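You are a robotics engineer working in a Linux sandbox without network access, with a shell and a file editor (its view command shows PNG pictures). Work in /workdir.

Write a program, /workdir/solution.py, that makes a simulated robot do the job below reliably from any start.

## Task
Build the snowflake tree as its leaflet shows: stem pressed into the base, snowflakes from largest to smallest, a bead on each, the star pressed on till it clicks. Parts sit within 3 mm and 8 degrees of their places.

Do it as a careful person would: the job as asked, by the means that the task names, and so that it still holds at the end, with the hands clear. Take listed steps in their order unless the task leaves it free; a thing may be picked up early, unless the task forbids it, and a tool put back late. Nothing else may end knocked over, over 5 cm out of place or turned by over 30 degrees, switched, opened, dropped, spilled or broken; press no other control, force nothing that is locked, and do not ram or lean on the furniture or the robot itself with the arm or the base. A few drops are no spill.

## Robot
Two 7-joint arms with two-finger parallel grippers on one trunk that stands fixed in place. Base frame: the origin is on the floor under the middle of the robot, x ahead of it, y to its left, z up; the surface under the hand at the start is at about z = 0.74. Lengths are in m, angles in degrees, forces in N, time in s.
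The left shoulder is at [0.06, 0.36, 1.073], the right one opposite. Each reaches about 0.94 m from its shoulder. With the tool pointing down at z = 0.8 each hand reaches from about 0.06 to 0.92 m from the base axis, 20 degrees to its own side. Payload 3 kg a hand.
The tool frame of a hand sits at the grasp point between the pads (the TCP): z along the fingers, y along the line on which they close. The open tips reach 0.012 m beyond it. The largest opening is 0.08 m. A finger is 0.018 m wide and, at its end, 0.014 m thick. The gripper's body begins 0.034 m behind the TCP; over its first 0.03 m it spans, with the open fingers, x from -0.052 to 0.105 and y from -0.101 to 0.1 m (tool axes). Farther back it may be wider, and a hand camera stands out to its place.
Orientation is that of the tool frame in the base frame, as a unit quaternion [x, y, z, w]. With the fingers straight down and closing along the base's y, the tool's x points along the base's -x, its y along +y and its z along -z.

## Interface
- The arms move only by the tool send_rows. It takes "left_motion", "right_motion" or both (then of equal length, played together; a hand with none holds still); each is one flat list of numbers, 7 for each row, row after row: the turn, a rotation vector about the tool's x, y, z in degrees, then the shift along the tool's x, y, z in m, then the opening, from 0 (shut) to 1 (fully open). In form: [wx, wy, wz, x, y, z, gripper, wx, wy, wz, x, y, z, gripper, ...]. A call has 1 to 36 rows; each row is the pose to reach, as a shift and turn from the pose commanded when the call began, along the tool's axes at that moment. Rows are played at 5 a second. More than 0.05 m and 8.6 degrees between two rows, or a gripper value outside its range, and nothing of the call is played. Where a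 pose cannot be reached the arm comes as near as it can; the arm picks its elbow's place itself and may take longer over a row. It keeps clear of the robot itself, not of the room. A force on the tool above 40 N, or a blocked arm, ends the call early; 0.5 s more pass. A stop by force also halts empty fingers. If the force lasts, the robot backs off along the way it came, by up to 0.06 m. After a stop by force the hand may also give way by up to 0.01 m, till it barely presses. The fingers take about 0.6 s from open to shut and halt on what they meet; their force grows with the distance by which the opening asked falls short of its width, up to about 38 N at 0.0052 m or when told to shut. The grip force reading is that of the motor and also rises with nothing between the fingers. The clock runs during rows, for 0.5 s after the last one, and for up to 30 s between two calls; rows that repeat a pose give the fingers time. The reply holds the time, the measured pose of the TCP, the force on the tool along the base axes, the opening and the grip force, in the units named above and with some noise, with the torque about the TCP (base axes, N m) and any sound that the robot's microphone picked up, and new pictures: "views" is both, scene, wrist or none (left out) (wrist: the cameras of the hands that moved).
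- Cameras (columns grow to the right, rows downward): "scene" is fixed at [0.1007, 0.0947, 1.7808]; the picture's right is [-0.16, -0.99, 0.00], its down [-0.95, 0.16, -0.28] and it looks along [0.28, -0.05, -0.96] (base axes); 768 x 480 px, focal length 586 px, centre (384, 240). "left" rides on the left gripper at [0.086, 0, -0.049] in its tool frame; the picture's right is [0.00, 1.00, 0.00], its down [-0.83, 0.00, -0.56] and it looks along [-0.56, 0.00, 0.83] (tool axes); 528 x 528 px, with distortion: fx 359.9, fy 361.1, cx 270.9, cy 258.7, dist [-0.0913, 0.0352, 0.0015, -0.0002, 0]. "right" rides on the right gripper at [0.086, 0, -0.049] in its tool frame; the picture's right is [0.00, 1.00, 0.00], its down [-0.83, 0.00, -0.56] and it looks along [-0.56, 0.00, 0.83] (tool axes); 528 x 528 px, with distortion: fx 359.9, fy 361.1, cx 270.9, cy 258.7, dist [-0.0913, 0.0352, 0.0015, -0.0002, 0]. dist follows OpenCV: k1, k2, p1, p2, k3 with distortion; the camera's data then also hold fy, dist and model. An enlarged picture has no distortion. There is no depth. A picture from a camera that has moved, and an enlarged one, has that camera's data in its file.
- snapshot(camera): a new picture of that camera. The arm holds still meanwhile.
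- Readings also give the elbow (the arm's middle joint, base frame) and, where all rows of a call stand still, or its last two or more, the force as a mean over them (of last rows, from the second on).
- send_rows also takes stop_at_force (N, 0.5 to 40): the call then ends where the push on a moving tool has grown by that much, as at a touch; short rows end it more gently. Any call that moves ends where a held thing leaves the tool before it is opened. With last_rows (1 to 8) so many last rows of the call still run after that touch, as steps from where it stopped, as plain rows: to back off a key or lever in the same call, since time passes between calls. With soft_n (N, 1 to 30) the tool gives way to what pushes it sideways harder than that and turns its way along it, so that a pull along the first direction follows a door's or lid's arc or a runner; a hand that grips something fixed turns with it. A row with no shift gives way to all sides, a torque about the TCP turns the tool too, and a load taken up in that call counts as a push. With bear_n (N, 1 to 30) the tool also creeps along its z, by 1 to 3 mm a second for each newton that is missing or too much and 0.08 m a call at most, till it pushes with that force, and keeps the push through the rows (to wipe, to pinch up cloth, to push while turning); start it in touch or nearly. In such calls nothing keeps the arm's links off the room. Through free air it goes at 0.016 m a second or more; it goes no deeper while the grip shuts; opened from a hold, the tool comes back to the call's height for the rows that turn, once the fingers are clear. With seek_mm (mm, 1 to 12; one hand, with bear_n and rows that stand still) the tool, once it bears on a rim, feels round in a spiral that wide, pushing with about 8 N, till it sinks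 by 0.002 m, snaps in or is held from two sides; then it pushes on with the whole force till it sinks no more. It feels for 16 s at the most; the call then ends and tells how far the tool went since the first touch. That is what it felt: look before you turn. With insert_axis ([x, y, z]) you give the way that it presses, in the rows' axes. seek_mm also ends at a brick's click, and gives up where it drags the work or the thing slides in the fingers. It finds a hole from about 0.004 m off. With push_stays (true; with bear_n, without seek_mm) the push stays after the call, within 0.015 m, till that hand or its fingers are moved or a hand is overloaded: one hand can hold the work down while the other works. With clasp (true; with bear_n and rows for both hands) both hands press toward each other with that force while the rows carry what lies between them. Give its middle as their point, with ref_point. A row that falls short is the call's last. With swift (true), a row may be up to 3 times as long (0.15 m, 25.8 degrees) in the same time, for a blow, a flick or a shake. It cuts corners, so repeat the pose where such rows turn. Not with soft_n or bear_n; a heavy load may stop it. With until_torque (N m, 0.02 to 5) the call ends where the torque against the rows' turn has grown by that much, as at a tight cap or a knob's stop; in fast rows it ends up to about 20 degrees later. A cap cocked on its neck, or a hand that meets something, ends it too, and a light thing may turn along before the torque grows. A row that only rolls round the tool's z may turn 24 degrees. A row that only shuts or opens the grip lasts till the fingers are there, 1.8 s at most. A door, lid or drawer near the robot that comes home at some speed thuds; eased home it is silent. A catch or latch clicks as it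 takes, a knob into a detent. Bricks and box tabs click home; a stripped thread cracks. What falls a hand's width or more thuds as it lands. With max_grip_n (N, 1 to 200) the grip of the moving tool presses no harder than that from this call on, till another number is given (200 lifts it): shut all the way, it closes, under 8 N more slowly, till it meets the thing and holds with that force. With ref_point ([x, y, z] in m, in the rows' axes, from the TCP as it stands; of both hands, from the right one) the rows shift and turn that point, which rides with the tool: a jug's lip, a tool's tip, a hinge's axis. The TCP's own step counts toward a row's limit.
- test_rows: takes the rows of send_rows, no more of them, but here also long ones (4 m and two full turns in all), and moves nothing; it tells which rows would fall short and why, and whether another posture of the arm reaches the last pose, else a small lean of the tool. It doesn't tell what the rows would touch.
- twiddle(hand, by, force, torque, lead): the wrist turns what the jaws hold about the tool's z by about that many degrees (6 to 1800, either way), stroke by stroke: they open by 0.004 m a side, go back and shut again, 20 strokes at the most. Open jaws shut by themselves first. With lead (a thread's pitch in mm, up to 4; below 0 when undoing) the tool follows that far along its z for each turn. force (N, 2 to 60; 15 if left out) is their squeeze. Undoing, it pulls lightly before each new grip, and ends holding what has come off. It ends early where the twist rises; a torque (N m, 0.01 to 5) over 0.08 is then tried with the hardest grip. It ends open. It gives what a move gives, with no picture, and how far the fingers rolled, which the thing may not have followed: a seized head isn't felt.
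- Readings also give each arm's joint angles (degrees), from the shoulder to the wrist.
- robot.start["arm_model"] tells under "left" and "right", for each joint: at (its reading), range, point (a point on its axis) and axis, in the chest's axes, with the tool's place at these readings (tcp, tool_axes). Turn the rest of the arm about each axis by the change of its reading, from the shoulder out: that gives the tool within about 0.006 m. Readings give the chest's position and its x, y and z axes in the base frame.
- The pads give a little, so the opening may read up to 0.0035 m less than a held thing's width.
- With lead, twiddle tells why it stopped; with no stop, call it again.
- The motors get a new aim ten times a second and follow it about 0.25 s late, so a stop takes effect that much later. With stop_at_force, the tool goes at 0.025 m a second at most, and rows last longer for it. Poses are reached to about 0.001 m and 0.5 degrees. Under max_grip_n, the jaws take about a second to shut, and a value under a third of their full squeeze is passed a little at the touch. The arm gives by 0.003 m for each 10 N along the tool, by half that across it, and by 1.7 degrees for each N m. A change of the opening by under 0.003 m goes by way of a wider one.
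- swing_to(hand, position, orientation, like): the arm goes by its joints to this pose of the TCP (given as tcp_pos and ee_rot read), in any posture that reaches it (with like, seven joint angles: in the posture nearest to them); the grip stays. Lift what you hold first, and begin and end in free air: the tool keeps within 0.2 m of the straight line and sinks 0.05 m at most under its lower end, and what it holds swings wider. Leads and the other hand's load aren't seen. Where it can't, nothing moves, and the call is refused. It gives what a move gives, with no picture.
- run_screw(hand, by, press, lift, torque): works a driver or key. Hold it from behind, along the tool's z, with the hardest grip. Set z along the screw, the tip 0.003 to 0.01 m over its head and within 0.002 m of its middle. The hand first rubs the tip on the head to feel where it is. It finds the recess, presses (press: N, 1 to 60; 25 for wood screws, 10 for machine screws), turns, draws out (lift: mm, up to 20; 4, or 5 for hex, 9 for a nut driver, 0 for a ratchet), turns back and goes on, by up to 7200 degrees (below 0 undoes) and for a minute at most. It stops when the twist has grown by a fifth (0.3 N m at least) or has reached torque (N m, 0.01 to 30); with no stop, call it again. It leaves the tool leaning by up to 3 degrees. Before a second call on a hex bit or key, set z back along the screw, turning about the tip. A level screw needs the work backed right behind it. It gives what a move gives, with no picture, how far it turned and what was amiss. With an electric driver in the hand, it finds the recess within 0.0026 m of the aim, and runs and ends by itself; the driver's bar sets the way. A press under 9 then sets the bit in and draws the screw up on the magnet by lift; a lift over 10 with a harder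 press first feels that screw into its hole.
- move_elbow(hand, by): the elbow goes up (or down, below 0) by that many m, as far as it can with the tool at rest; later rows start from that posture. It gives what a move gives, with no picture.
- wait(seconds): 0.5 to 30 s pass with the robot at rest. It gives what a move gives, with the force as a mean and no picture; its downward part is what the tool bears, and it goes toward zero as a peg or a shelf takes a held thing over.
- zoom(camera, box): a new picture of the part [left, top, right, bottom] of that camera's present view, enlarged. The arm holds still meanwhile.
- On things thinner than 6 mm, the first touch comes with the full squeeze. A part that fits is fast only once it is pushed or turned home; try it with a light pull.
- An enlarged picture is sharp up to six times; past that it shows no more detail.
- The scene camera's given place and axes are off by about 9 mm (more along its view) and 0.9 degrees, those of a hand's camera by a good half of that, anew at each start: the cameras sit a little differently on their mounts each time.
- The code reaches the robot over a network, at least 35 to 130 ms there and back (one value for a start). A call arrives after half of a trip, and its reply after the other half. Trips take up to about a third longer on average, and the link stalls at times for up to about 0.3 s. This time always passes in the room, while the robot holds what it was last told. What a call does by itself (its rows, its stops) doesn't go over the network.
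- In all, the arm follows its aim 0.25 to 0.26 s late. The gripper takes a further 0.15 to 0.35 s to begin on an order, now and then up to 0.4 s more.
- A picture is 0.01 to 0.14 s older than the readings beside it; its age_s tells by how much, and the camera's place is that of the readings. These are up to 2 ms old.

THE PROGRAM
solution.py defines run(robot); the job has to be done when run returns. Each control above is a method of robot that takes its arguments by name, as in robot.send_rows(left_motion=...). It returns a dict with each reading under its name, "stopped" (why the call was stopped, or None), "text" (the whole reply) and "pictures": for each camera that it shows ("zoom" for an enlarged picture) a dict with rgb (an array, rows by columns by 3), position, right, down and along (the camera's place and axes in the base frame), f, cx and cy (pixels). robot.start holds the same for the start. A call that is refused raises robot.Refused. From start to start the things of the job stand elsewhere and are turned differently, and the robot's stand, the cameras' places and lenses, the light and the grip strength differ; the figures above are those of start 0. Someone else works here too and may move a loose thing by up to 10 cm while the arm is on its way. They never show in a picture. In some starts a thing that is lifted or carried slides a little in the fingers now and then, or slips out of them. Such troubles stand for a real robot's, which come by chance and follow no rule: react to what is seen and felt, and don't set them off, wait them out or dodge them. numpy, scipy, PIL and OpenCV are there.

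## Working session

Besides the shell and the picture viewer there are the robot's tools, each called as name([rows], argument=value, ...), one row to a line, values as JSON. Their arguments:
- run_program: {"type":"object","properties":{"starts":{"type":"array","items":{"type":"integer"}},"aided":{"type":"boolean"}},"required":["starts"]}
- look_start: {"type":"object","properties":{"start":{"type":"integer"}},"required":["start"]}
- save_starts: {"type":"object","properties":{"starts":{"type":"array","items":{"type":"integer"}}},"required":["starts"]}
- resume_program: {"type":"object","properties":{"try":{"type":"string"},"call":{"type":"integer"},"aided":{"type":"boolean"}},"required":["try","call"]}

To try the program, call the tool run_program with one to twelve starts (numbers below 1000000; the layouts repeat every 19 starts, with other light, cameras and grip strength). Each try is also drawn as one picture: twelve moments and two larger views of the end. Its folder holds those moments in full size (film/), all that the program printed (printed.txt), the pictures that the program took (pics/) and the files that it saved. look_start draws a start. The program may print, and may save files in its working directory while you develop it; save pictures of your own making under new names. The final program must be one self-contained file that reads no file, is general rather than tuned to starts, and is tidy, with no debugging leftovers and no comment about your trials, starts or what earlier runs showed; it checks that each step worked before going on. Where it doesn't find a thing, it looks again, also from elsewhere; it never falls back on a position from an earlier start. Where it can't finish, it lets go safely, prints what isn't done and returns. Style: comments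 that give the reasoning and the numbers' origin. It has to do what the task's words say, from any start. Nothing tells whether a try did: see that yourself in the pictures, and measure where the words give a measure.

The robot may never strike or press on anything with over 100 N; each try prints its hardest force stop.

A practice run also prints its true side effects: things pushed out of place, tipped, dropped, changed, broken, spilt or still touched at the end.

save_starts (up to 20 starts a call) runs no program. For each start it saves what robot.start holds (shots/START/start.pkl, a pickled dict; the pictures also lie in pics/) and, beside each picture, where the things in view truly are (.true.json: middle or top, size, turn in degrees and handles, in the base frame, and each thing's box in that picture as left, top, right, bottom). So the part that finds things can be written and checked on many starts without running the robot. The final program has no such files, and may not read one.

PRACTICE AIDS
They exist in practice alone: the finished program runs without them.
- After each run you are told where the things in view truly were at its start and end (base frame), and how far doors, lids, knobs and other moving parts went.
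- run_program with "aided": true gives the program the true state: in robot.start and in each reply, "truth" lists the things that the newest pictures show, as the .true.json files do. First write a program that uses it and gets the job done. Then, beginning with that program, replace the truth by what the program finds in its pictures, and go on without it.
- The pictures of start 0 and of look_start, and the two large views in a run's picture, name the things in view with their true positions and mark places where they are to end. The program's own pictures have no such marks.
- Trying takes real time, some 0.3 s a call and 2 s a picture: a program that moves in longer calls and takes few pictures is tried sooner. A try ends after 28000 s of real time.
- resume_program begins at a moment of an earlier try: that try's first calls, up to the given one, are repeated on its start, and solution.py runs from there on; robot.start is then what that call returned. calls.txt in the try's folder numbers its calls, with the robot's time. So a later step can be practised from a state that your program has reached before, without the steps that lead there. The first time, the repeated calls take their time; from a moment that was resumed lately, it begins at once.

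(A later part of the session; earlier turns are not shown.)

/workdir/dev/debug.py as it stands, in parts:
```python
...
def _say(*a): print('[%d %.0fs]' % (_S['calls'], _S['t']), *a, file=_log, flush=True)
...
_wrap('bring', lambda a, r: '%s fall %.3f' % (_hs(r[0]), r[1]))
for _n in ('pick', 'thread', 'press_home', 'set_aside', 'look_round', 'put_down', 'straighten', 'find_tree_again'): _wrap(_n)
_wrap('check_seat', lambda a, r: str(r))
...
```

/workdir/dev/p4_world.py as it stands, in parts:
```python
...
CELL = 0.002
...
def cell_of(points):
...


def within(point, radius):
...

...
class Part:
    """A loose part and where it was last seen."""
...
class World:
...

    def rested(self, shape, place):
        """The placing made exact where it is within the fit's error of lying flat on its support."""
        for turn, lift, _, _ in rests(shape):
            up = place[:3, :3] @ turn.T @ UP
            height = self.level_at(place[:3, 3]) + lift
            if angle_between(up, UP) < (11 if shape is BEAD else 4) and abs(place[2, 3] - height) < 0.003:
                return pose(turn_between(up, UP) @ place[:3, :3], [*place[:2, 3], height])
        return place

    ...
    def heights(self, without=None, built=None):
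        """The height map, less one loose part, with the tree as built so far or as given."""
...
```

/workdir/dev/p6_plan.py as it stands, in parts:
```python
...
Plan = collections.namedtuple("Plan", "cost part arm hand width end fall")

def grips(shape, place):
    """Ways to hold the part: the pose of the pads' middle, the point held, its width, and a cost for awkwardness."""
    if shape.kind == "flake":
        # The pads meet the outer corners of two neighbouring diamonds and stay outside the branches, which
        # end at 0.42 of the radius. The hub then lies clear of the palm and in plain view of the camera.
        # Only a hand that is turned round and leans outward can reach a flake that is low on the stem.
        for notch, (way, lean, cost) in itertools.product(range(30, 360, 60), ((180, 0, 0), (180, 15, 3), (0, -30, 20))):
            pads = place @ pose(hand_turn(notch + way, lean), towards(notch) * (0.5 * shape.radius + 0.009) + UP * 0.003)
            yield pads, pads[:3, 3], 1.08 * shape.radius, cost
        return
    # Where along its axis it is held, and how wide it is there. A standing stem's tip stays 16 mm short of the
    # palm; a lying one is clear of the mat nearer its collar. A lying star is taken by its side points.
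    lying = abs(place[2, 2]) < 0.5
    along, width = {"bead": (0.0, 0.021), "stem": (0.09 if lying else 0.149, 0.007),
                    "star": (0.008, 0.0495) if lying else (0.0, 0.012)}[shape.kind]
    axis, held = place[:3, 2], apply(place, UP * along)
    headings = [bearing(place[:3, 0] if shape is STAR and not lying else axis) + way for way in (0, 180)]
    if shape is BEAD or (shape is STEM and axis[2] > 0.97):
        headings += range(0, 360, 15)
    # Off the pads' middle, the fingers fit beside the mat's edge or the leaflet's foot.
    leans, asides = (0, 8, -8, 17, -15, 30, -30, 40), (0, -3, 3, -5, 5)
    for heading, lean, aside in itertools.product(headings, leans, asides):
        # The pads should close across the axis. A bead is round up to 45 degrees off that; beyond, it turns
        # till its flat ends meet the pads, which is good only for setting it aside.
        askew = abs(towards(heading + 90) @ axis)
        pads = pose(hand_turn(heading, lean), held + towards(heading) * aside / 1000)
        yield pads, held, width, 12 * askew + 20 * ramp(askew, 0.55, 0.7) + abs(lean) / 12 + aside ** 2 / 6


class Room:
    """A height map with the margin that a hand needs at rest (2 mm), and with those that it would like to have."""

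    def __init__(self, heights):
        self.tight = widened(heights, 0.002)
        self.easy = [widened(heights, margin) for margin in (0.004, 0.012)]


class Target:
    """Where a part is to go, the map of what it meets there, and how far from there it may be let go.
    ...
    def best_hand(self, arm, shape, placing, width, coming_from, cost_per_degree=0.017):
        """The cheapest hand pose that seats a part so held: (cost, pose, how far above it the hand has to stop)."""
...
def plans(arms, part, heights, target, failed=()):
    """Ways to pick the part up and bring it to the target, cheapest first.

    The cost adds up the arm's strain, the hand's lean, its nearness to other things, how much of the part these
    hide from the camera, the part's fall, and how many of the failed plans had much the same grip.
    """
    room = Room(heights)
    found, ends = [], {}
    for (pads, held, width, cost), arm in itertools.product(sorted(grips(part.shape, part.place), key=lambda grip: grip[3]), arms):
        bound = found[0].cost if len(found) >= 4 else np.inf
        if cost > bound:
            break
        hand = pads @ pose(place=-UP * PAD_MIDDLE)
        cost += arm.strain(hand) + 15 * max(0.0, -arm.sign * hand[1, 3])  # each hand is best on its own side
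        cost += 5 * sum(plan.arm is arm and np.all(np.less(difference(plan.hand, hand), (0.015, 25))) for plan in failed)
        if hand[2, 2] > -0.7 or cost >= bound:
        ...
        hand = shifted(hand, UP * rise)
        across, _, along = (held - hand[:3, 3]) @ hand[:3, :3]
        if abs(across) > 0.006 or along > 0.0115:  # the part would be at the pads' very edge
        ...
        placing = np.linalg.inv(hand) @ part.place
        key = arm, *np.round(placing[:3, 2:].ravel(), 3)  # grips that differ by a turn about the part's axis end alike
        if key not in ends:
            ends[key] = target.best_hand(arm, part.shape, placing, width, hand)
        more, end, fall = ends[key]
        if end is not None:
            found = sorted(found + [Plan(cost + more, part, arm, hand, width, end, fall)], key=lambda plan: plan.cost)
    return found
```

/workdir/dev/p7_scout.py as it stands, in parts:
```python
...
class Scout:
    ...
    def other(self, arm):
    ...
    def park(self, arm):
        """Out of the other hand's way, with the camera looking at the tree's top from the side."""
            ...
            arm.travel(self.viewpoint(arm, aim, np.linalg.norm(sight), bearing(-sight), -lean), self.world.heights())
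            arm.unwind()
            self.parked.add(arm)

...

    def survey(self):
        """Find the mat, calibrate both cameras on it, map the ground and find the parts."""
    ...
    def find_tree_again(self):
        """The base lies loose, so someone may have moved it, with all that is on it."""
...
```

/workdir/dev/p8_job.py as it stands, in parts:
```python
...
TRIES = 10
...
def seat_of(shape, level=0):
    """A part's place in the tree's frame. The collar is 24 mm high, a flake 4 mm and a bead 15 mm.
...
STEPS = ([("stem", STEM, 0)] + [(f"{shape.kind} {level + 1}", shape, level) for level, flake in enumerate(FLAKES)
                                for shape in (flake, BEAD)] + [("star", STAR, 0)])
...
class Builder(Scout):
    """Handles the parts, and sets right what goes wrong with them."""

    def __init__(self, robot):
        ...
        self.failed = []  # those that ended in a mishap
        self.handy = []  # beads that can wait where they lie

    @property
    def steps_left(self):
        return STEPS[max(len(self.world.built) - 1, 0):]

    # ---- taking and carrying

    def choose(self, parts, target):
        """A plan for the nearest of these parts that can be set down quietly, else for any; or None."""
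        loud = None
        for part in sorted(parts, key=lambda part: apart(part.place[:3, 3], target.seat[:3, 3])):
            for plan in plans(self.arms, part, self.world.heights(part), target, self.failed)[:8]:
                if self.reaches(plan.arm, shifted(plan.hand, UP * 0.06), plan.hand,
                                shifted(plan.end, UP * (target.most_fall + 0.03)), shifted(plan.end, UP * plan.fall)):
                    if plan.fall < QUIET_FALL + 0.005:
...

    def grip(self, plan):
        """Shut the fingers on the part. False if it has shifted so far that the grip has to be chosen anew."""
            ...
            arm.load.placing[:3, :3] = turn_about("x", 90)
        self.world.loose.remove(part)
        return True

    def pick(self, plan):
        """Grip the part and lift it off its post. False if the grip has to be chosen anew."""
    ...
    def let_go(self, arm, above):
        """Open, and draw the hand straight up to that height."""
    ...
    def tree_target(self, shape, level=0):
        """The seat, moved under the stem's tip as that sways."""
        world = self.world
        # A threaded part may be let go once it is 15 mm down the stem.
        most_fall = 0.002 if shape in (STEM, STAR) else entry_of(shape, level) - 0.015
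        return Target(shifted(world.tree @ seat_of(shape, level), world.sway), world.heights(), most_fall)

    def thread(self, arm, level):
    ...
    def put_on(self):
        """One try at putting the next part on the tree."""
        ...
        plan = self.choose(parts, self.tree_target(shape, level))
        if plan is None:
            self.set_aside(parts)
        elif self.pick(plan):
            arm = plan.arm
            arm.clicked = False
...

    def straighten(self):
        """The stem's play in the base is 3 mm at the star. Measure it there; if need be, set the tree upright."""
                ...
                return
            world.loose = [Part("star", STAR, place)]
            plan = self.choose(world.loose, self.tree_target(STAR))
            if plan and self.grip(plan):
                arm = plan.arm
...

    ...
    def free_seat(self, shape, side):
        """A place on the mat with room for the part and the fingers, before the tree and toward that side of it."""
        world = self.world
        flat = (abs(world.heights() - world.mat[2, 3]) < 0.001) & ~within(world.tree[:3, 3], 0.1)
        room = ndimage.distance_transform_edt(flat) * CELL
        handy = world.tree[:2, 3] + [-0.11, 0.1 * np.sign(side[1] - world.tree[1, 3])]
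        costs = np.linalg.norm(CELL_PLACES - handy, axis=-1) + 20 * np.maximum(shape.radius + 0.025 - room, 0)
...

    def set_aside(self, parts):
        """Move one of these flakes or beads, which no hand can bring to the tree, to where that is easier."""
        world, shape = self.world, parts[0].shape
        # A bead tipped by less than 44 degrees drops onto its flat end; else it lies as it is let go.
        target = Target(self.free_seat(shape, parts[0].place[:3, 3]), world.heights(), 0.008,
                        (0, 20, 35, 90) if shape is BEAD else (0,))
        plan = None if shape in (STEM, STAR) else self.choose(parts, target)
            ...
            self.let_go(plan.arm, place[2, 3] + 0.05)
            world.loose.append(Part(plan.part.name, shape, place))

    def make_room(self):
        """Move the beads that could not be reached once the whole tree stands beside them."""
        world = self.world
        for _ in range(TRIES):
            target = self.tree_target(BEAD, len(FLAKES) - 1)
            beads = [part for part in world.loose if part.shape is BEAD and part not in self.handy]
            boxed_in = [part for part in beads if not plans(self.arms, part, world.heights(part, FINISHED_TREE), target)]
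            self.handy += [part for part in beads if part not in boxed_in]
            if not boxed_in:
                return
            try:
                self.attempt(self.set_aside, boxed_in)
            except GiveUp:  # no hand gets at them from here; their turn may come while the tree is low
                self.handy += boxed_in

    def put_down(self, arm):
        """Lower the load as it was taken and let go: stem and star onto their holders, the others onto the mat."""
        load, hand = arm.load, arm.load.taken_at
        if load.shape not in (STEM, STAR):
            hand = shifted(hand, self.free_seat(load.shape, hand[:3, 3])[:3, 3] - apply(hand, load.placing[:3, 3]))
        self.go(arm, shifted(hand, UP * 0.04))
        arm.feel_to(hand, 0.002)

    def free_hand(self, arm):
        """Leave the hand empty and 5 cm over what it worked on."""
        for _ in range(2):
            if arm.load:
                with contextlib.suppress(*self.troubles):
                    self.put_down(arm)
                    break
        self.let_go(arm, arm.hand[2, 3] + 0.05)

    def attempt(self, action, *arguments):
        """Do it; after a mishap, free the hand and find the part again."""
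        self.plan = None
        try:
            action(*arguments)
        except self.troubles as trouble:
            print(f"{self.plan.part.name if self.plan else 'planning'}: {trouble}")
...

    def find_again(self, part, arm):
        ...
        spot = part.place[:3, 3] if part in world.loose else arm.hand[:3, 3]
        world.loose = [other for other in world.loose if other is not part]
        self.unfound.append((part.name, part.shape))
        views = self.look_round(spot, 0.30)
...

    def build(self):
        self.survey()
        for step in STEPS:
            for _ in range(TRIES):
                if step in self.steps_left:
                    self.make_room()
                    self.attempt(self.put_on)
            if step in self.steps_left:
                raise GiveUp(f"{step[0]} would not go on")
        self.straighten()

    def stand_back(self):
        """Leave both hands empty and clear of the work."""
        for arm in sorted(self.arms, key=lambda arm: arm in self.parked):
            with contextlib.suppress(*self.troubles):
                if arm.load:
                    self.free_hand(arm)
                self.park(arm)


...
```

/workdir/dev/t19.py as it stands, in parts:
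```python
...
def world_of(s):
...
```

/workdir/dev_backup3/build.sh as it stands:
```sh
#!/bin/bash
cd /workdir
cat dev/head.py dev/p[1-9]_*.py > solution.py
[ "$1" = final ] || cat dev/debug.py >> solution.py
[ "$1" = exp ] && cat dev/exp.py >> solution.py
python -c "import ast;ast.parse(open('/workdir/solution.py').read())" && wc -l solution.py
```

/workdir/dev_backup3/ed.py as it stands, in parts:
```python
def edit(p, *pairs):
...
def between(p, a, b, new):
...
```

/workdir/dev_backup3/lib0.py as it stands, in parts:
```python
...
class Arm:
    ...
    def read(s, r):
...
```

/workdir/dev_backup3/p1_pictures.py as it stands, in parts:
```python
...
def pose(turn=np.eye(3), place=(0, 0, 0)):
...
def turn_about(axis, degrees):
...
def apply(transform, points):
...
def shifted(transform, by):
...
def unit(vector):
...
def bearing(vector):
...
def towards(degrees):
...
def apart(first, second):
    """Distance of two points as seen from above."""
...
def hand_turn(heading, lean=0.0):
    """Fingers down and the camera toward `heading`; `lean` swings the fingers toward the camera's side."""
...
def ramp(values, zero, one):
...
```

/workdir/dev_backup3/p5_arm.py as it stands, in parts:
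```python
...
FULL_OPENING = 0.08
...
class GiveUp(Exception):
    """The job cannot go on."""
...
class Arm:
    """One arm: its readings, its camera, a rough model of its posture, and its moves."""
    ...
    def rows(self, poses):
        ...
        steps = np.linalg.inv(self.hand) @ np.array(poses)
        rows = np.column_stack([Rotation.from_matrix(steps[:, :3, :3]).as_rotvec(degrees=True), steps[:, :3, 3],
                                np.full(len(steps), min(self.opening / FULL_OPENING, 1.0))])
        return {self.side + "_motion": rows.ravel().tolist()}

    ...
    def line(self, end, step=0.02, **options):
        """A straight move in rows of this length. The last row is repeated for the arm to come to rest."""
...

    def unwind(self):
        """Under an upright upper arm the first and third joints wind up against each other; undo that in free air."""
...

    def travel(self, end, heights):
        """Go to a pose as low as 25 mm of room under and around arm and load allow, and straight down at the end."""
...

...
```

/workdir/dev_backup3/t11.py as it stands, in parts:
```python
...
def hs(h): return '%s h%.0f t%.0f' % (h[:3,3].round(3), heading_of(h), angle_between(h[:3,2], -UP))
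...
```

```bash
cd /workdir; cat > /tmp/e.py <<'EOF'
exec(open('/workdir/dev/ed.py').read())
edit('p5_arm.py',
('''        rows = np.column_stack([Rotation.from_matrix(steps[:, :3, :3]).as_rotvec(degrees=True), steps[:, :3, 3],
                                np.full(len(steps), min(self.opening / FULL_OPENING, 1.0))])
''','''        turns = Rotation.from_matrix(steps[:, :3, :3]).as_rotvec(degrees=True)
        for before, turn in zip(turns, turns[1:]):
            if np.linalg.norm(turn - before) > 180:  # past half a turn the vector has to grow on, not flip round
                turn -= 360 * unit(turn)
        rows = np.column_stack([turns, steps[:, :3, 3], np.full(len(steps), min(self.opening / FULL_OPENING, 1.0))])
'''))
between('p5_arm.py','    def unwind(self):','    def travel(','''    @property
    def wound_up(self):
        """Under an upright upper arm the first and third joints wind up against each other."""
        return abs(self.readings[self.side + "_joint angles"][0]) > 70

    def unwind(self):
        """Swing back to the posture of the start. That takes much free air round the hand."""
        with contextlib.suppress(self.robot.Refused):
            self.readings.update(self.robot.swing_to(
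                hand=self.side, position=self.readings[self.side + "_tcp_pos"],
                orientation=self.readings[self.side + "_ee_rot"], like=self.robot.start[self.side + "_joint angles"]))

''')
between('p7_scout.py','            arm.unwind()','    def survey(self)','''            if arm.wound_up and not arm.load:
                arm.unwind()
            self.parked.add(arm)

    def call_up(self, arm):
        """Park the other arm, and this one too if it has to be unwound."""
        self.park(self.other(arm))
        if arm.wound_up and not arm.load:
            self.park(arm)

    def reaches(self, arm, *poses):
        self.call_up(arm)
        return arm.reaches(*poses)

    def go(self, arm, hand):
        self.call_up(arm)
        self.parked.discard(arm)
        arm.travel(hand, self.world.heights())

''')
between('p6_plan.py','def grips(shape, place):','class Room','''def flake_grips(shape, place):
    """The pads meet the outer corners of two neighbouring diamonds and stay outside the branches.

    These end at 0.42 of the radius. With the hub on the camera's side, it is clear of the palm and in plain
    view. The other way round serves for a flake that is low on the stem, or lies in a tight spot.
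    """
    ways = (180, 0, 0), (180, 15, 3), (180, 30, 10), (0, 0, 15), (0, -15, 18), (0, -30, 20)  # heading, lean and cost
    for notch, (way, lean, cost) in itertools.product(range(30, 360, 60), ways):
        pads = place @ pose(hand_turn(notch + way, lean), towards(notch) * (0.5 * shape.radius + 0.009) + UP * 0.003)
        yield pads, pads[:3, 3], 1.08 * shape.radius, cost


def grips(shape, place):
    """Ways to hold the part: the pose of the pads' middle, the point held, its width, and a cost for awkwardness."""
    if shape.kind == "flake":
        yield from flake_grips(shape, place)
        return
    # Where along its axis it is held, how wide it is there, and a cost. A standing stem's tip stays 16 mm short
    # of the palm, but a full tree leaves only its last 13 mm free; a lying stem is clear of the mat nearer its
    # collar. A lying star is taken by its side points.
    axis = place[:3, 2]
    lying = abs(axis[2]) < 0.5
    holds = {"bead": [(0.0, 0.021, 0)],
             "stem": [(0.09, 0.007, 0)] if lying else [(0.149, 0.007, 0), (0.163, 0.007, 15)],
             "star": [(0.008, 0.0495, 0) if lying else (0.0, 0.012, 0)]}[shape.kind]
    headings = [bearing(place[:3, 0] if shape is STAR and not lying else axis) + way for way in (0, 180)]
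    if shape is BEAD or (shape is STEM and axis[2] > 0.97):
        headings += range(0, 360, 15)
    # Off the pads' middle, the fingers fit beside the mat's edge or the leaflet's foot.
    leans, asides = (0, 8, -8, 17, -15, 30, -30, 40), (0, -3, 3, -5, 5)
    for (along, width, cost), heading, lean, aside in itertools.product(holds, headings, leans, asides):
        held = apply(place, UP * along)
        # The pads should close across the axis. A bead is round up to 45 degrees off that; beyond, it turns
        # till its flat ends meet the pads, which is good only for setting it aside.
        askew = abs(towards(heading + 90) @ axis)
        cost += 12 * askew + 20 * ramp(askew, 0.55, 0.7) + abs(lean) / 12 + aside ** 2 / 6
        yield pose(hand_turn(heading, lean), held + towards(heading) * aside / 1000), held, width, cost


''')
between('p6_plan.py','        key = arm, *np.round','    return found','''        key = arm, *np.round(placing[:3, 2:].ravel(), 3)  # grips that differ by a turn about the part's axis end alike
        if cost + least.get(key, 0.0) < bound:
            more, end, fall = target.best_hand(arm, part.shape, placing, width, hand)
            least[key] = min(least.get(key, np.inf), more)
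            if end is not None:
                bisect.insort(found, Plan(cost + more, part, arm, hand, width, end, fall), key=lambda plan: plan.cost)
''')
edit('p6_plan.py',('found, ends = [], {}','found, least = [], {}'),
('bisect.insort(found, Plan(cost + more, part, arm, hand, width, end, fall), key=lambda plan: plan.cost)','''found.append(Plan(cost + more, part, arm, hand, width, end, fall))
                found.sort(key=lambda plan: plan.cost)'''))
edit('p8_job.py',
('''        self.world.loose.remove(part)
        return True
''','''        self.world.forget(part)
        return True
'''),
('''        world.loose = [other for other in world.loose if other is not part]
''','''        world.forget(part)
'''),
('''            world.loose = [Part("star", STAR, place)]
            plan = self.choose(world.loose, self.tree_target(STAR))
''','''            plan = self.choose([Part("tree", STAR, place)], self.tree_target(STAR))
'''),
('''        self.handy = []  # beads that can wait where they lie
''','''        self.handy = []  # beads that can wait where they lie
        self.home = None  # where the tree belongs while it is moved aside
'''),
('''        if plan is None:
            self.set_aside(parts)
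        elif self.pick(plan):''','''        if plan is None:
            if not (self.set_aside(parts) or self.move_tree_off(parts)):
                raise GiveUp(f"no hand can bring {name} to the tree")
        elif self.pick(plan):'''),
('''to where that is easier."""
''','''to where that is easier.

        False if no hand gets at any of them.
        """
'''),
('''        if plan is None:
            raise GiveUp(f"no hand can bring {parts[0].name} to the tree")
        if self.pick(plan):''','''        if plan and self.pick(plan):'''),
('''            world.loose.append(Part(plan.part.name, shape, place))

''','''            world.loose.append(Part(plan.part.name, shape, place))
        return plan is not None

    def move_tree(self, spot):
        """Lift the tree 5 mm by its stem or star, and set it down there. False if no hand can."""
        world = self.world
        shape = STEM if self.steps_left else STAR
        top = Part("tree", shape, world.swayed_tree @ seat_of(shape))
        way = (spot - world.tree[:3, 3]) * [1, 1, 0]
        plan = self.choose([top], Target(shifted(top.place, way), world.heights(built=[]), 0.002))
        if plan and self.grip(plan):
            arm, taken_at = plan.arm, plan.arm.hand
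            arm.load = None  # it is not to be carried off after a mishap
            for offset in (UP * 0.005, way + UP * 0.005, way):
                arm.line(shifted(taken_at, offset), 0.003, stop_at_force=10)
            world.tree[:2, 3] += (arm.hand - taken_at)[:2, 3]
            self.let_go(arm, top.place[2, 3] + shape.top + 0.045)
            self.find_tree_again()
        return plan is not None

    def move_tree_off(self, parts):
        """Make room for the hand round a part that has fallen close to the tree. False if that is no help."""
        world, start = self.world, self.world.tree[:3, 3].copy()
        part = min(parts, key=lambda part: apart(part.place[:3, 3], start))
        if len(world.built) < 2 or not 0.01 < apart(part.place[:3, 3], start) < 0.17:
            return False
        room = world.room_on_mat(world.heights(part, built=[]))
        needed = min(FLAKES[0].radius + 0.005, room[cell_of(start)] - CELL)
        spots = [start + towards(way) * distance for way in range(0, 360, 20) for distance in (0.04, 0.07, 0.10)]
        spots = [spot for spot in spots if room[cell_of(np.linspace(start, spot, 20))].min() >= needed
                 and (spot - start) @ (start - part.place[:3, 3]) > 0]
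        self.home = start if self.home is None else self.home
        return any(map(self.move_tree, sorted(spots, key=lambda spot: -apart(spot, part.place[:3, 3]))))

'''),
('''            try:
                self.attempt(self.set_aside, boxed_in)
            except GiveUp:  # no hand gets at them from here; their turn may come while the tree is low
                self.handy += boxed_in
''','''            with self.mending():
                if not self.set_aside(boxed_in):  # their turn may come while the tree is low
                    self.handy += boxed_in
'''),
('''    def attempt(self, action, *arguments):
        """Do it; after a mishap, free the hand and find the part again."""
        self.plan = None
        try:
            action(*arguments)
''','''    @contextlib.contextmanager
    def mending(self):
        """After a mishap in the block, free the hand and find the part again."""
        self.plan = None
        try:
            yield
'''),
('''        world = self.world
        spot = part.place[:3, 3] if part in world.loose''','''        world = self.world
        if part.name == "tree":
            self.find_tree_again()
            return
        spot = part.place[:3, 3] if part in world.loose'''),
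('''        flat = (abs(world.heights() - world.mat[2, 3]) < 0.001) & ~within(world.tree[:3, 3], 0.1)
        room = ndimage.distance_transform_edt(flat) * CELL
''','''        room = world.room_on_mat(world.heights() + within(world.tree[:3, 3], 0.1))
'''))
between('p8_job.py','    def build(self):','    def stand_back','''    def build(self):
        self.survey()
        for step in STEPS:
            for _ in range(TRIES):
                if step in self.steps_left:
                    self.make_room()
                    with self.mending():
                        self.put_on()
            if step in self.steps_left:
                raise GiveUp(f"{step[0]} would not go on")
            for _ in range(3):
                if self.home is not None and apart(self.home, self.world.tree[:3, 3]) > 0.002:
                    with self.mending():
                        self.move_tree(self.home)
            self.home = None
        self.straighten()

''')
edit('p4_world.py',('''    def rested(self, shape, place):''','''    def room_on_mat(self, heights):
        """For each cell, how far the bare mat extends round it on that map."""
        return ndimage.distance_transform_edt(abs(heights - self.mat[2, 3]) < 0.001) * CELL

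    def forget(self, part):
        self.loose = [other for other in self.loose if other is not part]

    def rested(self, shape, place):'''))
edit('debug.py',("'straighten', 'find_tree_again')","'straighten', 'find_tree_again', 'move_tree', 'sweep')"))
EOF
python /tmp/e.py
cat > dev/exp.py <<'EOF'

# ======================= FAULT EXPERIMENTS (not in the final file)
CHANCE = {'stem': .4, 'star': .5, 'flake': .25, 'bead': .2}
_F = {'rng': None, 'cut': None, 'open_from': None, 'done': set()}
_rows = Arm.rows
def _r(self, poses):
    r = _rows(self, poses)
    if _F['open_from'] is not None:
        m = r[self.side + '_motion']
        for i in range(_F['open_from'], len(poses)): m[7*i+6] = min((self.gap + .014)/.08, 1)
    return r
Arm.rows = _r
_send = Arm.send
def _s(self, poses, **k):
    if _F['cut'] is None or not self.load: return _send(self, poses, **k)
    n = int(_F['cut']*len(poses)); _F['cut'] = None
    poses = (poses + [poses[-1]]*5)[:n+4]; head, tail = poses[:-8], poses[-8:]
    if head: _send(self, head)
    load, self.load = self.load, None
    _F['open_from'] = max(len(tail)-5, 0); _send(self, tail); _F['open_from'] = None
    _say('FAULT drop at', self.hand[:3,3])
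    self.opening = self.gap; _send(self, [self.hand]*3); self.opening = 0; self.load = load
    return _send(self, [self.hand]*8)
Arm.send = _s
_bring = Builder.bring
def _br(self, arm, target_of, entry, at_tree=True):
    if _F['rng'] is None: _F['rng'] = np.random.default_rng(int(arm.robot.start['pictures']['left']['rgb'].sum()))
    name = self.steps_left[0][0]
    if at_tree and name not in _F['done']:
        _F['done'].add(name)
        if _F['rng'].random() < CHANCE[arm.load.shape.kind]: _F['cut'] = _F['rng'].random()
    return _bring(self, arm, target_of, entry, at_tree)
Builder.bring = _br
EOF
dev/build.sh exp; python -m pyflakes solution.py 2>&1 | head; cat dev/t11.py | head -30
```

```text
2025 solution.py
python3.13: No module named pyflakes
# planner on all layouts, from the true places
exec(open('/workdir/dev/off.py').read())
for f in ('p5_arm','p6_plan','p7_scout','p8_job'): exec(open(f'/workdir/dev/{f}.py').read())
import pickle
class Rob: Refused=KeyError
def hs(h): return '%s h%.0f t%.0f' % (h[:3,3].round(3), heading_of(h), angle_between(h[:3,2], -UP))
def make(s):
    rob=Rob(); rob.start=pickle.load(open(f'shots/{s}/start.pkl','rb')); B=Builder(rob); W=B.world; T=truth(s)
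    nom={'huge green':(.535,.3,-90),'large white':(.54,-.255,-67),'large green':(.39,.29,-44),'medium white':(.4,-.25,-21),'medium green':(.55,.165,2),'small white':(.555,-.125,25),'small green':(.44,.17,48)}
    t=[t for t in T if t['name'][:-10] in nom][0]; o=np.array([*(np.array(t['centre'][:2])-nom[t['name'][:-10]][:2]),0])
    W.mat=pose(place=o+[.45,.02,.752]); W.ground=np.where(W.on_mat(CELL_PLACES),.752,.74).astype(np.float32)
    b=CELL_PLACES[...,0]-o[0]-.665; m=(b>0)&(abs(CELL_PLACES[...,1]-o[1]+.03)<.23); W.ground[m]=(.746+np.minimum(b*1.73,.265))[m]
    W.tree=pose(place=o+[.49,.02,.774]); W.built=alone(BASE)
    W.loose=[Part(f'flake {i+1}',FLAKES[i],pose(turn_about('z',v[2]),o+[v[0],v[1],.766])) for i,v in enumerate(nom.values())]
    W.loose+=[Part('stem',STEM,pose(place=o+[.45,-.13,.768])),Part('star',STAR,pose(turn_about('z',90),o+[.335,-.175,.788]))]
    for p in W.loose: W.note_fixture(p)
    return B,W,T,o
if __name__=='__main__' and 't11' in sys.argv[0]:
  for s in map(int,sys.argv[1:]):
    B,W,T,o=make(s); out=[]
    for name,shape,level in STEPS:
        if shape is not BEAD:
            p=[p for p in W.loose if p.shape is shape][0]; r=plans(B.arms,p,W.heights(p),B.tree_target(shape,level)); W.loose.remove(p)
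            out.append('%s%.0f/%.0f'%(r[0].arm.side[0],r[0].cost,r[0].fall*1e3) if r else 'NONE')
        W.built.append((shape,seat_of(shape,level)))
    print(s,o[:2].round(2),*out)
```

```bash
cd /workdir; time python dev/t11.py 0 1 2 3 5 8 11 12 13 15 16 17 18; cat > dev/t25.py <<'EOF'
exec(open('/workdir/dev/t19.py').read())
B,W=world_of(12); W.built=FINISHED_TREE[:10]; W.loose=[p for p in W.loose if p.name in('flake 5','flake 6','flake 7','star')]
p=[p for p in W.loose if p.name=='flake 5'][0]; p.place=pose(turn_about('z',-131),[.5944,.1713,.7537])
f=lambda r:'%s %s c%.1f -> %s fall %.1f'%(r[0].arm.side[0],hs(r[0].hand),r[0].cost,hs(r[0].end),r[0].fall*1e3) if r else 'NONE'
print(f(plans(B.arms,p,W.heights(p),B.tree_target(p.shape,4))))
print(f(plans(B.arms,p,W.heights(p),Target(B.free_seat(p.shape,p.place[:3,3]),W.heights(),.008))))
B.reaches=lambda *a:True
def grip(plan): print('move tree',f([plan])); return False
B.grip=grip
for n in (3,10,15,16,17):
    W.built=(FINISHED_TREE+[(STAR,seat_of(STAR))])[:n]; t0=time.process_time(); print(n,B.move_tree_off([p]),time.process_time()-t0)
EOF
python dev/t25.py
```

```text
0 [0. 0.] r1/0 l8/66 r6/47 l6/28 r4/9 l2/0 r3/12 l3/0 r2/0
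1 [ 0.2  -0.15] r1/0 l11/66 r6/47 r7/28 r3/9 l6/0 r3/12 r3/0 r1/0
2 [ 0.15 -0.05] r1/0 l8/66 r6/47 l4/28 r3/9 l2/0 r3/12 l2/0 r1/0
3 [0.25 0.  ] r4/0 l9/66 r8/47 l5/28 r4/9 l3/0 r8/12 l5/0 r4/0
5 [0.05 0.  ] r1/0 l8/66 r6/47 l5/28 r3/9 l2/0 r3/12 l3/0 r2/0
8 [ 0.1 -0.1] r1/0 l8/66 r6/47 l4/28 r3/9 l3/0 r3/12 l2/0 r2/0
11 [ 0.15 -0.05] r1/0 l8/66 r6/47 l4/28 r3/9 l2/0 r3/12 l3/0 r1/0
12 [0.1  0.05] r1/0 l8/66 r6/47 l5/28 r3/9 l2/0 r3/12 l3/0 r1/0
13 [ 0.1  -0.15] r1/0 l9/66 r6/47 l5/28 r3/9 l2/0 r3/12 l3/0 r2/0
15 [0. 0.] r1/0 l8/66 r6/47 l6/28 r4/9 l2/0 r3/12 l3/0 r2/0
16 [ 0.2 -0.1] r1/0 l9/66 r6/47 l7/28 r3/9 l3/0 r3/12 r4/0 r1/0
17 [0.1 0. ] r1/0 l8/66 r6/47 l5/28 r3/9 l2/0 r3/12 l2/0 r2/0
18 [0.   0.05] r1/0 l8/66 r6/47 l6/28 r4/9 l3/0 r3/12 l3/0 r2/0
r [0.573 0.19  0.768] h-41 t15 c17.2 -> [0.576 0.095 0.889] h-60 t15 fall 0.0
r [0.573 0.19  0.768] h-41 t15 c17.1 -> [0.44  0.186 0.767] h-30 t15 fall 0.6
move tree l [0.59  0.07  0.925] h60 t0 c12.3 -> [0.514 0.006 0.925] h60 t0 fall 0.0
3 True 6.673559030999999
move tree l [0.59  0.07  0.925] h60 t0 c12.3 -> [0.514 0.006 0.925] h60 t0 fall 0.0
10 True 7.419579776000001
move tree l [0.59 0.07 0.93] h60 t0 c13.3 -> [0.514 0.006 0.93 ] h60 t0 fall 0.0
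15 True 5.75169468
move tree l [0.59  0.07  0.945] h60 t0 c29.9 -> [0.514 0.006 0.945] h60 t0 fall 0.0
16 True 8.123886744
move tree l [0.59  0.07  0.969] h90 t0 c14.0 -> [0.514 0.006 0.969] h90 t0 fall 0.0
17 True 0.5690372870000004
real	0m36.599s
user	0m35.290s
sys	0m1.380s
```

run_program(starts=[30,36,37,34,47,23], aided=true)

```text
start 30: the program ran to its end; ended at 1182 s after 648 calls; force stops 0; side effects: none; picture: runs/021_start30/film.png
truly, at the start (base frame, m): huge green snowflake middle [0.685, 0.25, 0.766], turned -90.0 degrees; red wooden bead middle [0.554, -0.018, 0.759], turned 50.0 degrees; large white snowflake middle [0.69, -0.305, 0.766], turned -67.0 degrees; red wooden bead middle [0.443, -0.01, 0.759], turned -171.0 degrees; large green snowflake middle [0.54, 0.24, 0.766], turned -44.0 degrees; red wooden bead middle [0.744, -0.102, 0.759], turned -42.0 degrees; medium white snowflake middle [0.55, -0.3, 0.766], turned -21.0 degrees; red wooden bead middle [0.622, -0.141, 0.759], turned -54.0 degrees; medium green snowflake middle [0.7, 0.115, 0.766], turned 2.0 degrees; red wooden bead middle [0.73, -0.032, 0.759], turned 98.0 degrees; small white snowflake middle [0.705, -0.175, 0.766], turned 25.0 degrees; red wooden bead middle [0.439, -0.304, 0.759], turned 99.0 degrees; small green snowflake middle [0.59, 0.12, 0.766], turned 48.0 degrees; red wooden bead middle [0.592, -0.383, 0.759], turned 118.0 degrees; tree stem middle [0.6, -0.18, 0.845], turned -90.0 degrees; gold star topper middle [0.485, -0.225, 0.783], turned -90.0 degrees
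truly, at the end (base frame, m): huge green snowflake middle [0.639, -0.029, 0.8], turned -87.0 degrees; large white snowflake middle [0.64, -0.029, 0.819], turned -61.0 degrees; red wooden bead middle [0.639, -0.028, 0.885], turned -169.0 degrees; large green snowflake middle [0.639, -0.029, 0.838], turned -30.0 degrees; red wooden bead middle [0.64, -0.028, 0.866], turned -38.0 degrees; medium white snowflake middle [0.639, -0.028, 0.856], turned 2.0 degrees; medium green snowflake middle [0.639, -0.029, 0.875], turned 91.0 degrees; red wooden bead middle [0.639, -0.028, 0.828], turned 98.0 degrees; small white snowflake middle [0.639, -0.028, 0.894], turned 1.0 degrees; red wooden bead middle [0.639, -0.028, 0.904], turned 92.0 degrees; small green snowflake middle [0.639, -0.028, 0.913], turned 30.0 degrees; red wooden bead middle [0.639, -0.028, 0.923], turned 121.0 degrees; tree stem middle [0.639, -0.029, 0.852], turned -89.0 degrees; gold star topper middle [0.639, -0.028, 0.963], turned 90.0 degrees; red mailer right front ear middle [0.475, 0.545, 0.741], turned to -0.0 degrees (shut 90.0, open 0.0); red mailer right inner wall middle [0.56, 0.472, 0.741], turned to 0.0 degrees (shut 90.0, open 0.0)
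truly, parts that move: red mailer right front ear turns from 90 (shut) to 0 (open) degrees: -0 at the start, -0 to -0 on the way, -0 at the end; red mailer right inner wall turns from 90 (shut) to 0 (open) degrees: 0 at the start, 0 to 0 on the way, 0 at the end
flake 2: it slipped out of the fingers
bead: it slipped out of the fingers
star: it slipped out of the fingers
tree: the tree is not found again
The tree is built.

start 36: the program ran to its end; ended at 1635 s after 935 calls; force stops 0; side effects: none; picture: runs/021_start36/film.png
truly, at the start (base frame, m): huge green snowflake middle [0.635, 0.3, 0.766], turned -90.0 degrees; red wooden bead middle [0.703, 0.1, 0.759], turned -111.0 degrees; large white snowflake middle [0.64, -0.255, 0.766], turned -67.0 degrees; red wooden bead middle [0.355, 0.228, 0.747], turned 2.0 degrees; large green snowflake middle [0.49, 0.29, 0.766], turned -44.0 degrees; red wooden bead middle [0.404, 0.063, 0.759], turned -86.0 degrees; medium white snowflake middle [0.5, -0.25, 0.766], turned -21.0 degrees; red wooden bead middle [0.373, -0.189, 0.747], turned -14.0 degrees; medium green snowflake middle [0.65, 0.165, 0.766], turned 2.0 degrees; red wooden bead middle [0.37, -0.105, 0.747], turned -90.0 degrees; small white snowflake middle [0.655, -0.125, 0.766], turned 25.0 degrees; red wooden bead middle [0.478, 0.119, 0.759], turned -96.0 degrees; small green snowflake middle [0.54, 0.17, 0.766], turned 48.0 degrees; red wooden bead middle [0.586, -0.124, 0.759], turned -85.0 degrees; tree stem middle [0.55, -0.13, 0.845], turned -90.0 degrees; gold star topper middle [0.435, -0.175, 0.783], turned -90.0 degrees
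truly, at the end (base frame, m): huge green snowflake middle [0.607, 0.012, 0.8], turned -77.0 degrees; large white snowflake middle [0.607, 0.012, 0.819], turned -56.0 degrees; red wooden bead middle [0.61, 0.013, 0.923], turned 7.0 degrees; large green snowflake middle [0.609, 0.013, 0.838], turned -26.0 degrees; red wooden bead middle [0.609, 0.013, 0.866], turned -83.0 degrees; medium white snowflake middle [0.609, 0.012, 0.857], turned 3.0 degrees; red wooden bead middle [0.609, 0.012, 0.904], turned -17.0 degrees; medium green snowflake middle [0.609, 0.013, 0.876], turned -27.0 degrees; red wooden bead middle [0.609, 0.012, 0.885], turned -91.0 degrees; small white snowflake middle [0.61, 0.013, 0.894], turned 3.0 degrees; red wooden bead middle [0.609, 0.012, 0.847], turned -105.0 degrees; small green snowflake middle [0.61, 0.013, 0.913], turned 31.0 degrees; red wooden bead middle [0.608, 0.012, 0.829], turned -38.0 degrees; tree stem middle [0.608, 0.013, 0.852], turned -30.0 degrees; gold star topper middle [0.61, 0.013, 0.963], turned -89.0 degrees; address label middle [0.675, 0.46, 0.815], turned -90.0 degrees
stem: it slipped out of the fingers
bead: the right hand did not get to where it was sent (stopped in row 18 (right hand): the arm was blocked (hand on something outside); the commanded pose is now the measured one)
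bead: it slipped out of the fingers
flake 4: it slipped out of the fingers
bead: it slipped out of the fingers
star: it cannot be made out in the fingers
star: it does not click home
The tree is built.

start 37: the program ran to its end; ended at 209 s after 98 calls; force stops 0; side effects: none; picture: runs/021_start37/film.png
truly, at the start (base frame, m): huge green snowflake middle [0.535, 0.35, 0.766], turned -90.0 degrees; red wooden bead middle [0.427, 0.457, 0.747], turned 8.0 degrees; large white snowflake middle [0.54, -0.205, 0.766], turned -67.0 degrees; red wooden bead middle [0.264, 0.141, 0.747], turned 128.0 degrees; large green snowflake middle [0.39, 0.34, 0.766], turned -44.0 degrees; red wooden bead middle [0.302, 0.228, 0.759], turned -112.0 degrees; medium white snowflake middle [0.4, -0.2, 0.766], turned -21.0 degrees; red wooden bead middle [0.271, -0.005, 0.747], turned 58.0 degrees; medium green snowflake middle [0.55, 0.215, 0.766], turned 2.0 degrees; red wooden bead middle [0.395, -0.096, 0.759], turned -23.0 degrees; small white snowflake middle [0.555, -0.075, 0.766], turned 25.0 degrees; red wooden bead middle [0.273, 0.044, 0.747], turned 56.0 degrees; small green snowflake middle [0.44, 0.22, 0.766], turned 48.0 degrees; red wooden bead middle [0.394, 0.048, 0.759], turned -99.0 degrees; tree stem middle [0.45, -0.08, 0.845], turned -90.0 degrees; gold star topper middle [0.335, -0.125, 0.783], turned -90.0 degrees
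truly, at the end (base frame, m): huge green snowflake middle [0.535, 0.35, 0.766], turned -90.0 degrees; red wooden bead middle [0.427, 0.457, 0.747], turned 8.0 degrees; large white snowflake middle [0.54, -0.205, 0.766], turned -67.0 degrees; red wooden bead middle [0.264, 0.141, 0.747], turned 128.0 degrees; large green snowflake middle [0.39, 0.34, 0.766], turned -44.0 degrees; red wooden bead middle [0.302, 0.228, 0.759], turned -112.0 degrees; medium white snowflake middle [0.4, -0.2, 0.766], turned -21.0 degrees; red wooden bead middle [0.271, -0.005, 0.747], turned 58.0 degrees; medium green snowflake middle [0.55, 0.215, 0.766], turned 2.0 degrees; red wooden bead middle [0.39, -0.093, 0.759], turned -25.0 degrees; small white snowflake middle [0.555, -0.075, 0.766], turned 25.0 degrees; red wooden bead middle [0.273, 0.044, 0.747], turned 56.0 degrees; small green snowflake middle [0.44, 0.22, 0.766], turned 48.0 degrees; red wooden bead middle [0.394, 0.048, 0.759], turned -99.0 degrees; tree stem middle [0.372, -0.147, 0.763], turned -40.0 degrees; gold star topper middle [0.335, -0.125, 0.783], turned -93.0 degrees
stem: it slipped out of the fingers
Stopped, because no hand can bring stem to the tree. Not done: stem, flake 1, bead 1, flake 2, bead 2, flake 3, bead 3, flake 4, bead 4, flake 5, bead 5, flake 6, bead 6, flake 7, bead 7, star.

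start 34: the program ran to its end; ended at 1369 s after 679 calls; force stops 0; side effects: none; picture: runs/021_start34/film.png
truly, at the start (base frame, m): huge green snowflake middle [0.535, 0.3, 0.766], turned -90.0 degrees; red wooden bead middle [0.267, 0.255, 0.747], turned 102.0 degrees; large white snowflake middle [0.54, -0.255, 0.766], turned -67.0 degrees; red wooden bead middle [0.448, 0.094, 0.759], turned -179.0 degrees; large green snowflake middle [0.39, 0.29, 0.766], turned -44.0 degrees; red wooden bead middle [0.394, 0.391, 0.747], turned 64.0 degrees; medium white snowflake middle [0.4, -0.25, 0.766], turned -21.0 degrees; red wooden bead middle [0.388, -0.065, 0.759], turned 166.0 degrees; medium green snowflake middle [0.55, 0.165, 0.766], turned 2.0 degrees; red wooden bead middle [0.304, -0.251, 0.759], turned -54.0 degrees; small white snowflake middle [0.555, -0.125, 0.766], turned 25.0 degrees; red wooden bead middle [0.577, 0.093, 0.759], turned 97.0 degrees; small green snowflake middle [0.44, 0.17, 0.766], turned 48.0 degrees; red wooden bead middle [0.304, -0.103, 0.759], turned -66.0 degrees; tree stem middle [0.45, -0.13, 0.845], turned -90.0 degrees; gold star topper middle [0.335, -0.175, 0.783], turned -90.0 degrees
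truly, at the end (base frame, m): huge green snowflake middle [0.49, 0.02, 0.8], turned -89.0 degrees; red wooden bead middle [0.49, 0.02, 0.885], turned 103.0 degrees; large white snowflake middle [0.49, 0.02, 0.819], turned -57.0 degrees; red wooden bead middle [0.49, 0.02, 0.847], turned -171.0 degrees; large green snowflake middle [0.49, 0.021, 0.838], turned -32.0 degrees; red wooden bead middle [0.49, 0.02, 0.923], turned 68.0 degrees; medium white snowflake middle [0.49, 0.02, 0.856], turned 0.0 degrees; medium green snowflake middle [0.49, 0.02, 0.875], turned 33.0 degrees; red wooden bead middle [0.49, 0.02, 0.904], turned -48.0 degrees; small white snowflake middle [0.49, 0.02, 0.894], turned 0.0 degrees; small green snowflake middle [0.49, 0.02, 0.913], turned 30.0 degrees; red wooden bead middle [0.49, 0.02, 0.866], turned -68.0 degrees; tree stem middle [0.49, 0.02, 0.852], turned -87.0 degrees; gold star topper middle [0.49, 0.02, 0.963], turned -90.0 degrees; address label middle [0.575, 0.46, 0.815], turned -90.0 degrees; red mailer right inner wall middle [0.41, 0.522, 0.741], turned to 0.0 degrees (shut 90.0, open 0.0)
truly, parts that move: red mailer right inner wall turns from 90 (shut) to 0 (open) degrees: 0 at the start, 0 to 0 on the way, 0 at the end
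bead: it slipped out of the fingers
flake 2: it slipped out of the fingers
flake 5: it slipped out of the fingers
bead: it slipped out of the fingers
flake 6: it slipped out of the fingers
flake 6: it is on the tree, but not in its seat
The tree is built.

start 47: the program ran to its end; ended at 1406 s after 771 calls; force stops 0; side effects: none; picture: runs/021_start47/film.png
truly, at the start (base frame, m): huge green snowflake middle [0.735, 0.2, 0.766], turned -90.0 degrees; red wooden bead middle [0.81, -0.001, 0.759], turned -40.0 degrees; large white snowflake middle [0.74, -0.355, 0.766], turned -67.0 degrees; red wooden bead middle [0.826, -0.139, 0.751], turned 108.0 degrees; large green snowflake middle [0.59, 0.19, 0.766], turned -44.0 degrees; red wooden bead middle [0.627, -0.269, 0.759], turned -148.0 degrees; medium white snowflake middle [0.6, -0.35, 0.766], turned -21.0 degrees; red wooden bead middle [0.451, -0.305, 0.747], turned -120.0 degrees; medium green snowflake middle [0.75, 0.065, 0.766], turned 2.0 degrees; red wooden bead middle [0.468, -0.254, 0.747], turned 161.0 degrees; small white snowflake middle [0.755, -0.225, 0.766], turned 25.0 degrees; red wooden bead middle [0.588, -0.033, 0.759], turned 131.0 degrees; small green snowflake middle [0.64, 0.07, 0.766], turned 48.0 degrees; red wooden bead middle [0.762, -0.157, 0.759], turned 79.0 degrees; tree stem middle [0.65, -0.23, 0.845], turned -90.0 degrees; gold star topper middle [0.535, -0.275, 0.783], turned -90.0 degrees
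truly, at the end (base frame, m): huge green snowflake middle [0.727, -0.019, 0.8], turned -86.0 degrees; red wooden bead middle [0.726, -0.02, 0.847], turned -66.0 degrees; large white snowflake middle [0.726, -0.02, 0.819], turned -56.0 degrees; red wooden bead middle [0.726, -0.02, 0.866], turned 124.0 degrees; large green snowflake middle [0.726, -0.02, 0.838], turned -28.0 degrees; red wooden bead middle [0.725, -0.02, 0.885], turned -148.0 degrees; medium white snowflake middle [0.726, -0.02, 0.857], turned 3.0 degrees; red wooden bead middle [0.725, -0.019, 0.923], turned -96.0 degrees; medium green snowflake middle [0.725, -0.02, 0.875], turned -28.0 degrees; red wooden bead middle [0.726, -0.019, 0.904], turned 162.0 degrees; small white snowflake middle [0.725, -0.019, 0.894], turned 3.0 degrees; small green snowflake middle [0.726, -0.019, 0.913], turned 42.0 degrees; red wooden bead middle [0.726, -0.019, 0.828], turned 77.0 degrees; tree stem middle [0.726, -0.02, 0.852], turned -80.0 degrees; gold star topper middle [0.656, -0.175, 0.758], turned 89.0 degrees; red mailer right front ear middle [0.525, 0.495, 0.741], turned to -0.0 degrees (shut 90.0, open 0.0)
truly, parts that move: red mailer right front ear turns from 90 (shut) to 0 (open) degrees: -0 at the start, -0 to -0 on the way, -0 at the end
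flake 1: it slipped out of the fingers
flake 1: it does not stay put in the fingers
bead: it slipped out of the fingers
bead: it slipped out of the fingers
flake 4: it slipped out of the fingers
flake 4: it is not where it was seen
star: it slipped out of the fingers
Stopped, because no hand can bring star to the tree. Not done: star.

start 23: the program ran to its end; ended at 1502 s after 839 calls; force stops 0; side effects: none; picture: runs/021_start23/film.png
truly, at the start (base frame, m): huge green snowflake middle [0.685, 0.3, 0.766], turned -90.0 degrees; red wooden bead middle [0.722, 0.043, 0.759], turned 55.0 degrees; large white snowflake middle [0.69, -0.255, 0.766], turned -67.0 degrees; red wooden bead middle [0.452, 0.142, 0.759], turned 161.0 degrees; large green snowflake middle [0.54, 0.29, 0.766], turned -44.0 degrees; red wooden bead middle [0.592, -0.079, 0.759], turned 82.0 degrees; medium white snowflake middle [0.55, -0.25, 0.766], turned -21.0 degrees; red wooden bead middle [0.514, -0.097, 0.759], turned 124.0 degrees; medium green snowflake middle [0.7, 0.165, 0.766], turned 2.0 degrees; red wooden bead middle [0.486, 0.102, 0.759], turned 135.0 degrees; small white snowflake middle [0.705, -0.125, 0.766], turned 25.0 degrees; red wooden bead middle [0.541, -0.051, 0.759], turned 28.0 degrees; small green snowflake middle [0.59, 0.17, 0.766], turned 48.0 degrees; red wooden bead middle [0.457, -0.083, 0.759], turned 140.0 degrees; tree stem middle [0.6, -0.13, 0.845], turned -90.0 degrees; gold star topper middle [0.485, -0.175, 0.783], turned -90.0 degrees
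truly, at the end (base frame, m): huge green snowflake middle [0.64, 0.019, 0.8], turned -88.0 degrees; red wooden bead middle [0.64, 0.02, 0.828], turned 56.0 degrees; large white snowflake middle [0.64, 0.02, 0.819], turned -58.0 degrees; red wooden bead middle [0.641, 0.019, 0.923], turned 164.0 degrees; large green snowflake middle [0.64, 0.019, 0.838], turned -20.0 degrees; medium white snowflake middle [0.64, 0.02, 0.856], turned 2.0 degrees; red wooden bead middle [0.64, 0.02, 0.847], turned 127.0 degrees; medium green snowflake middle [0.64, 0.02, 0.875], turned -28.0 degrees; red wooden bead middle [0.64, 0.02, 0.866], turned 136.0 degrees; small white snowflake middle [0.641, 0.019, 0.894], turned 6.0 degrees; red wooden bead middle [0.64, 0.02, 0.885], turned -50.0 degrees; small green snowflake middle [0.641, 0.019, 0.913], turned 33.0 degrees; red wooden bead middle [0.64, 0.019, 0.904], turned 145.0 degrees; tree stem middle [0.64, 0.02, 0.852], turned -80.0 degrees; gold star topper middle [0.641, 0.02, 0.963], turned -88.0 degrees; red mailer right inner wall middle [0.56, 0.522, 0.741], turned to 0.0 degrees (shut 90.0, open 0.0)
truly, parts that move: red mailer right inner wall turns from 90 (shut) to 0 (open) degrees: 0 at the start, 0 to 0 on the way, 0 at the end
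stem: it slipped out of the fingers
flake 1: it slipped out of the fingers
bead: it slipped out of the fingers
bead: it slipped out of the fingers
flake 7: it slipped out of the fingers
star: it cannot be made out in the fingers
star: it does not click home
The tree is built.
```

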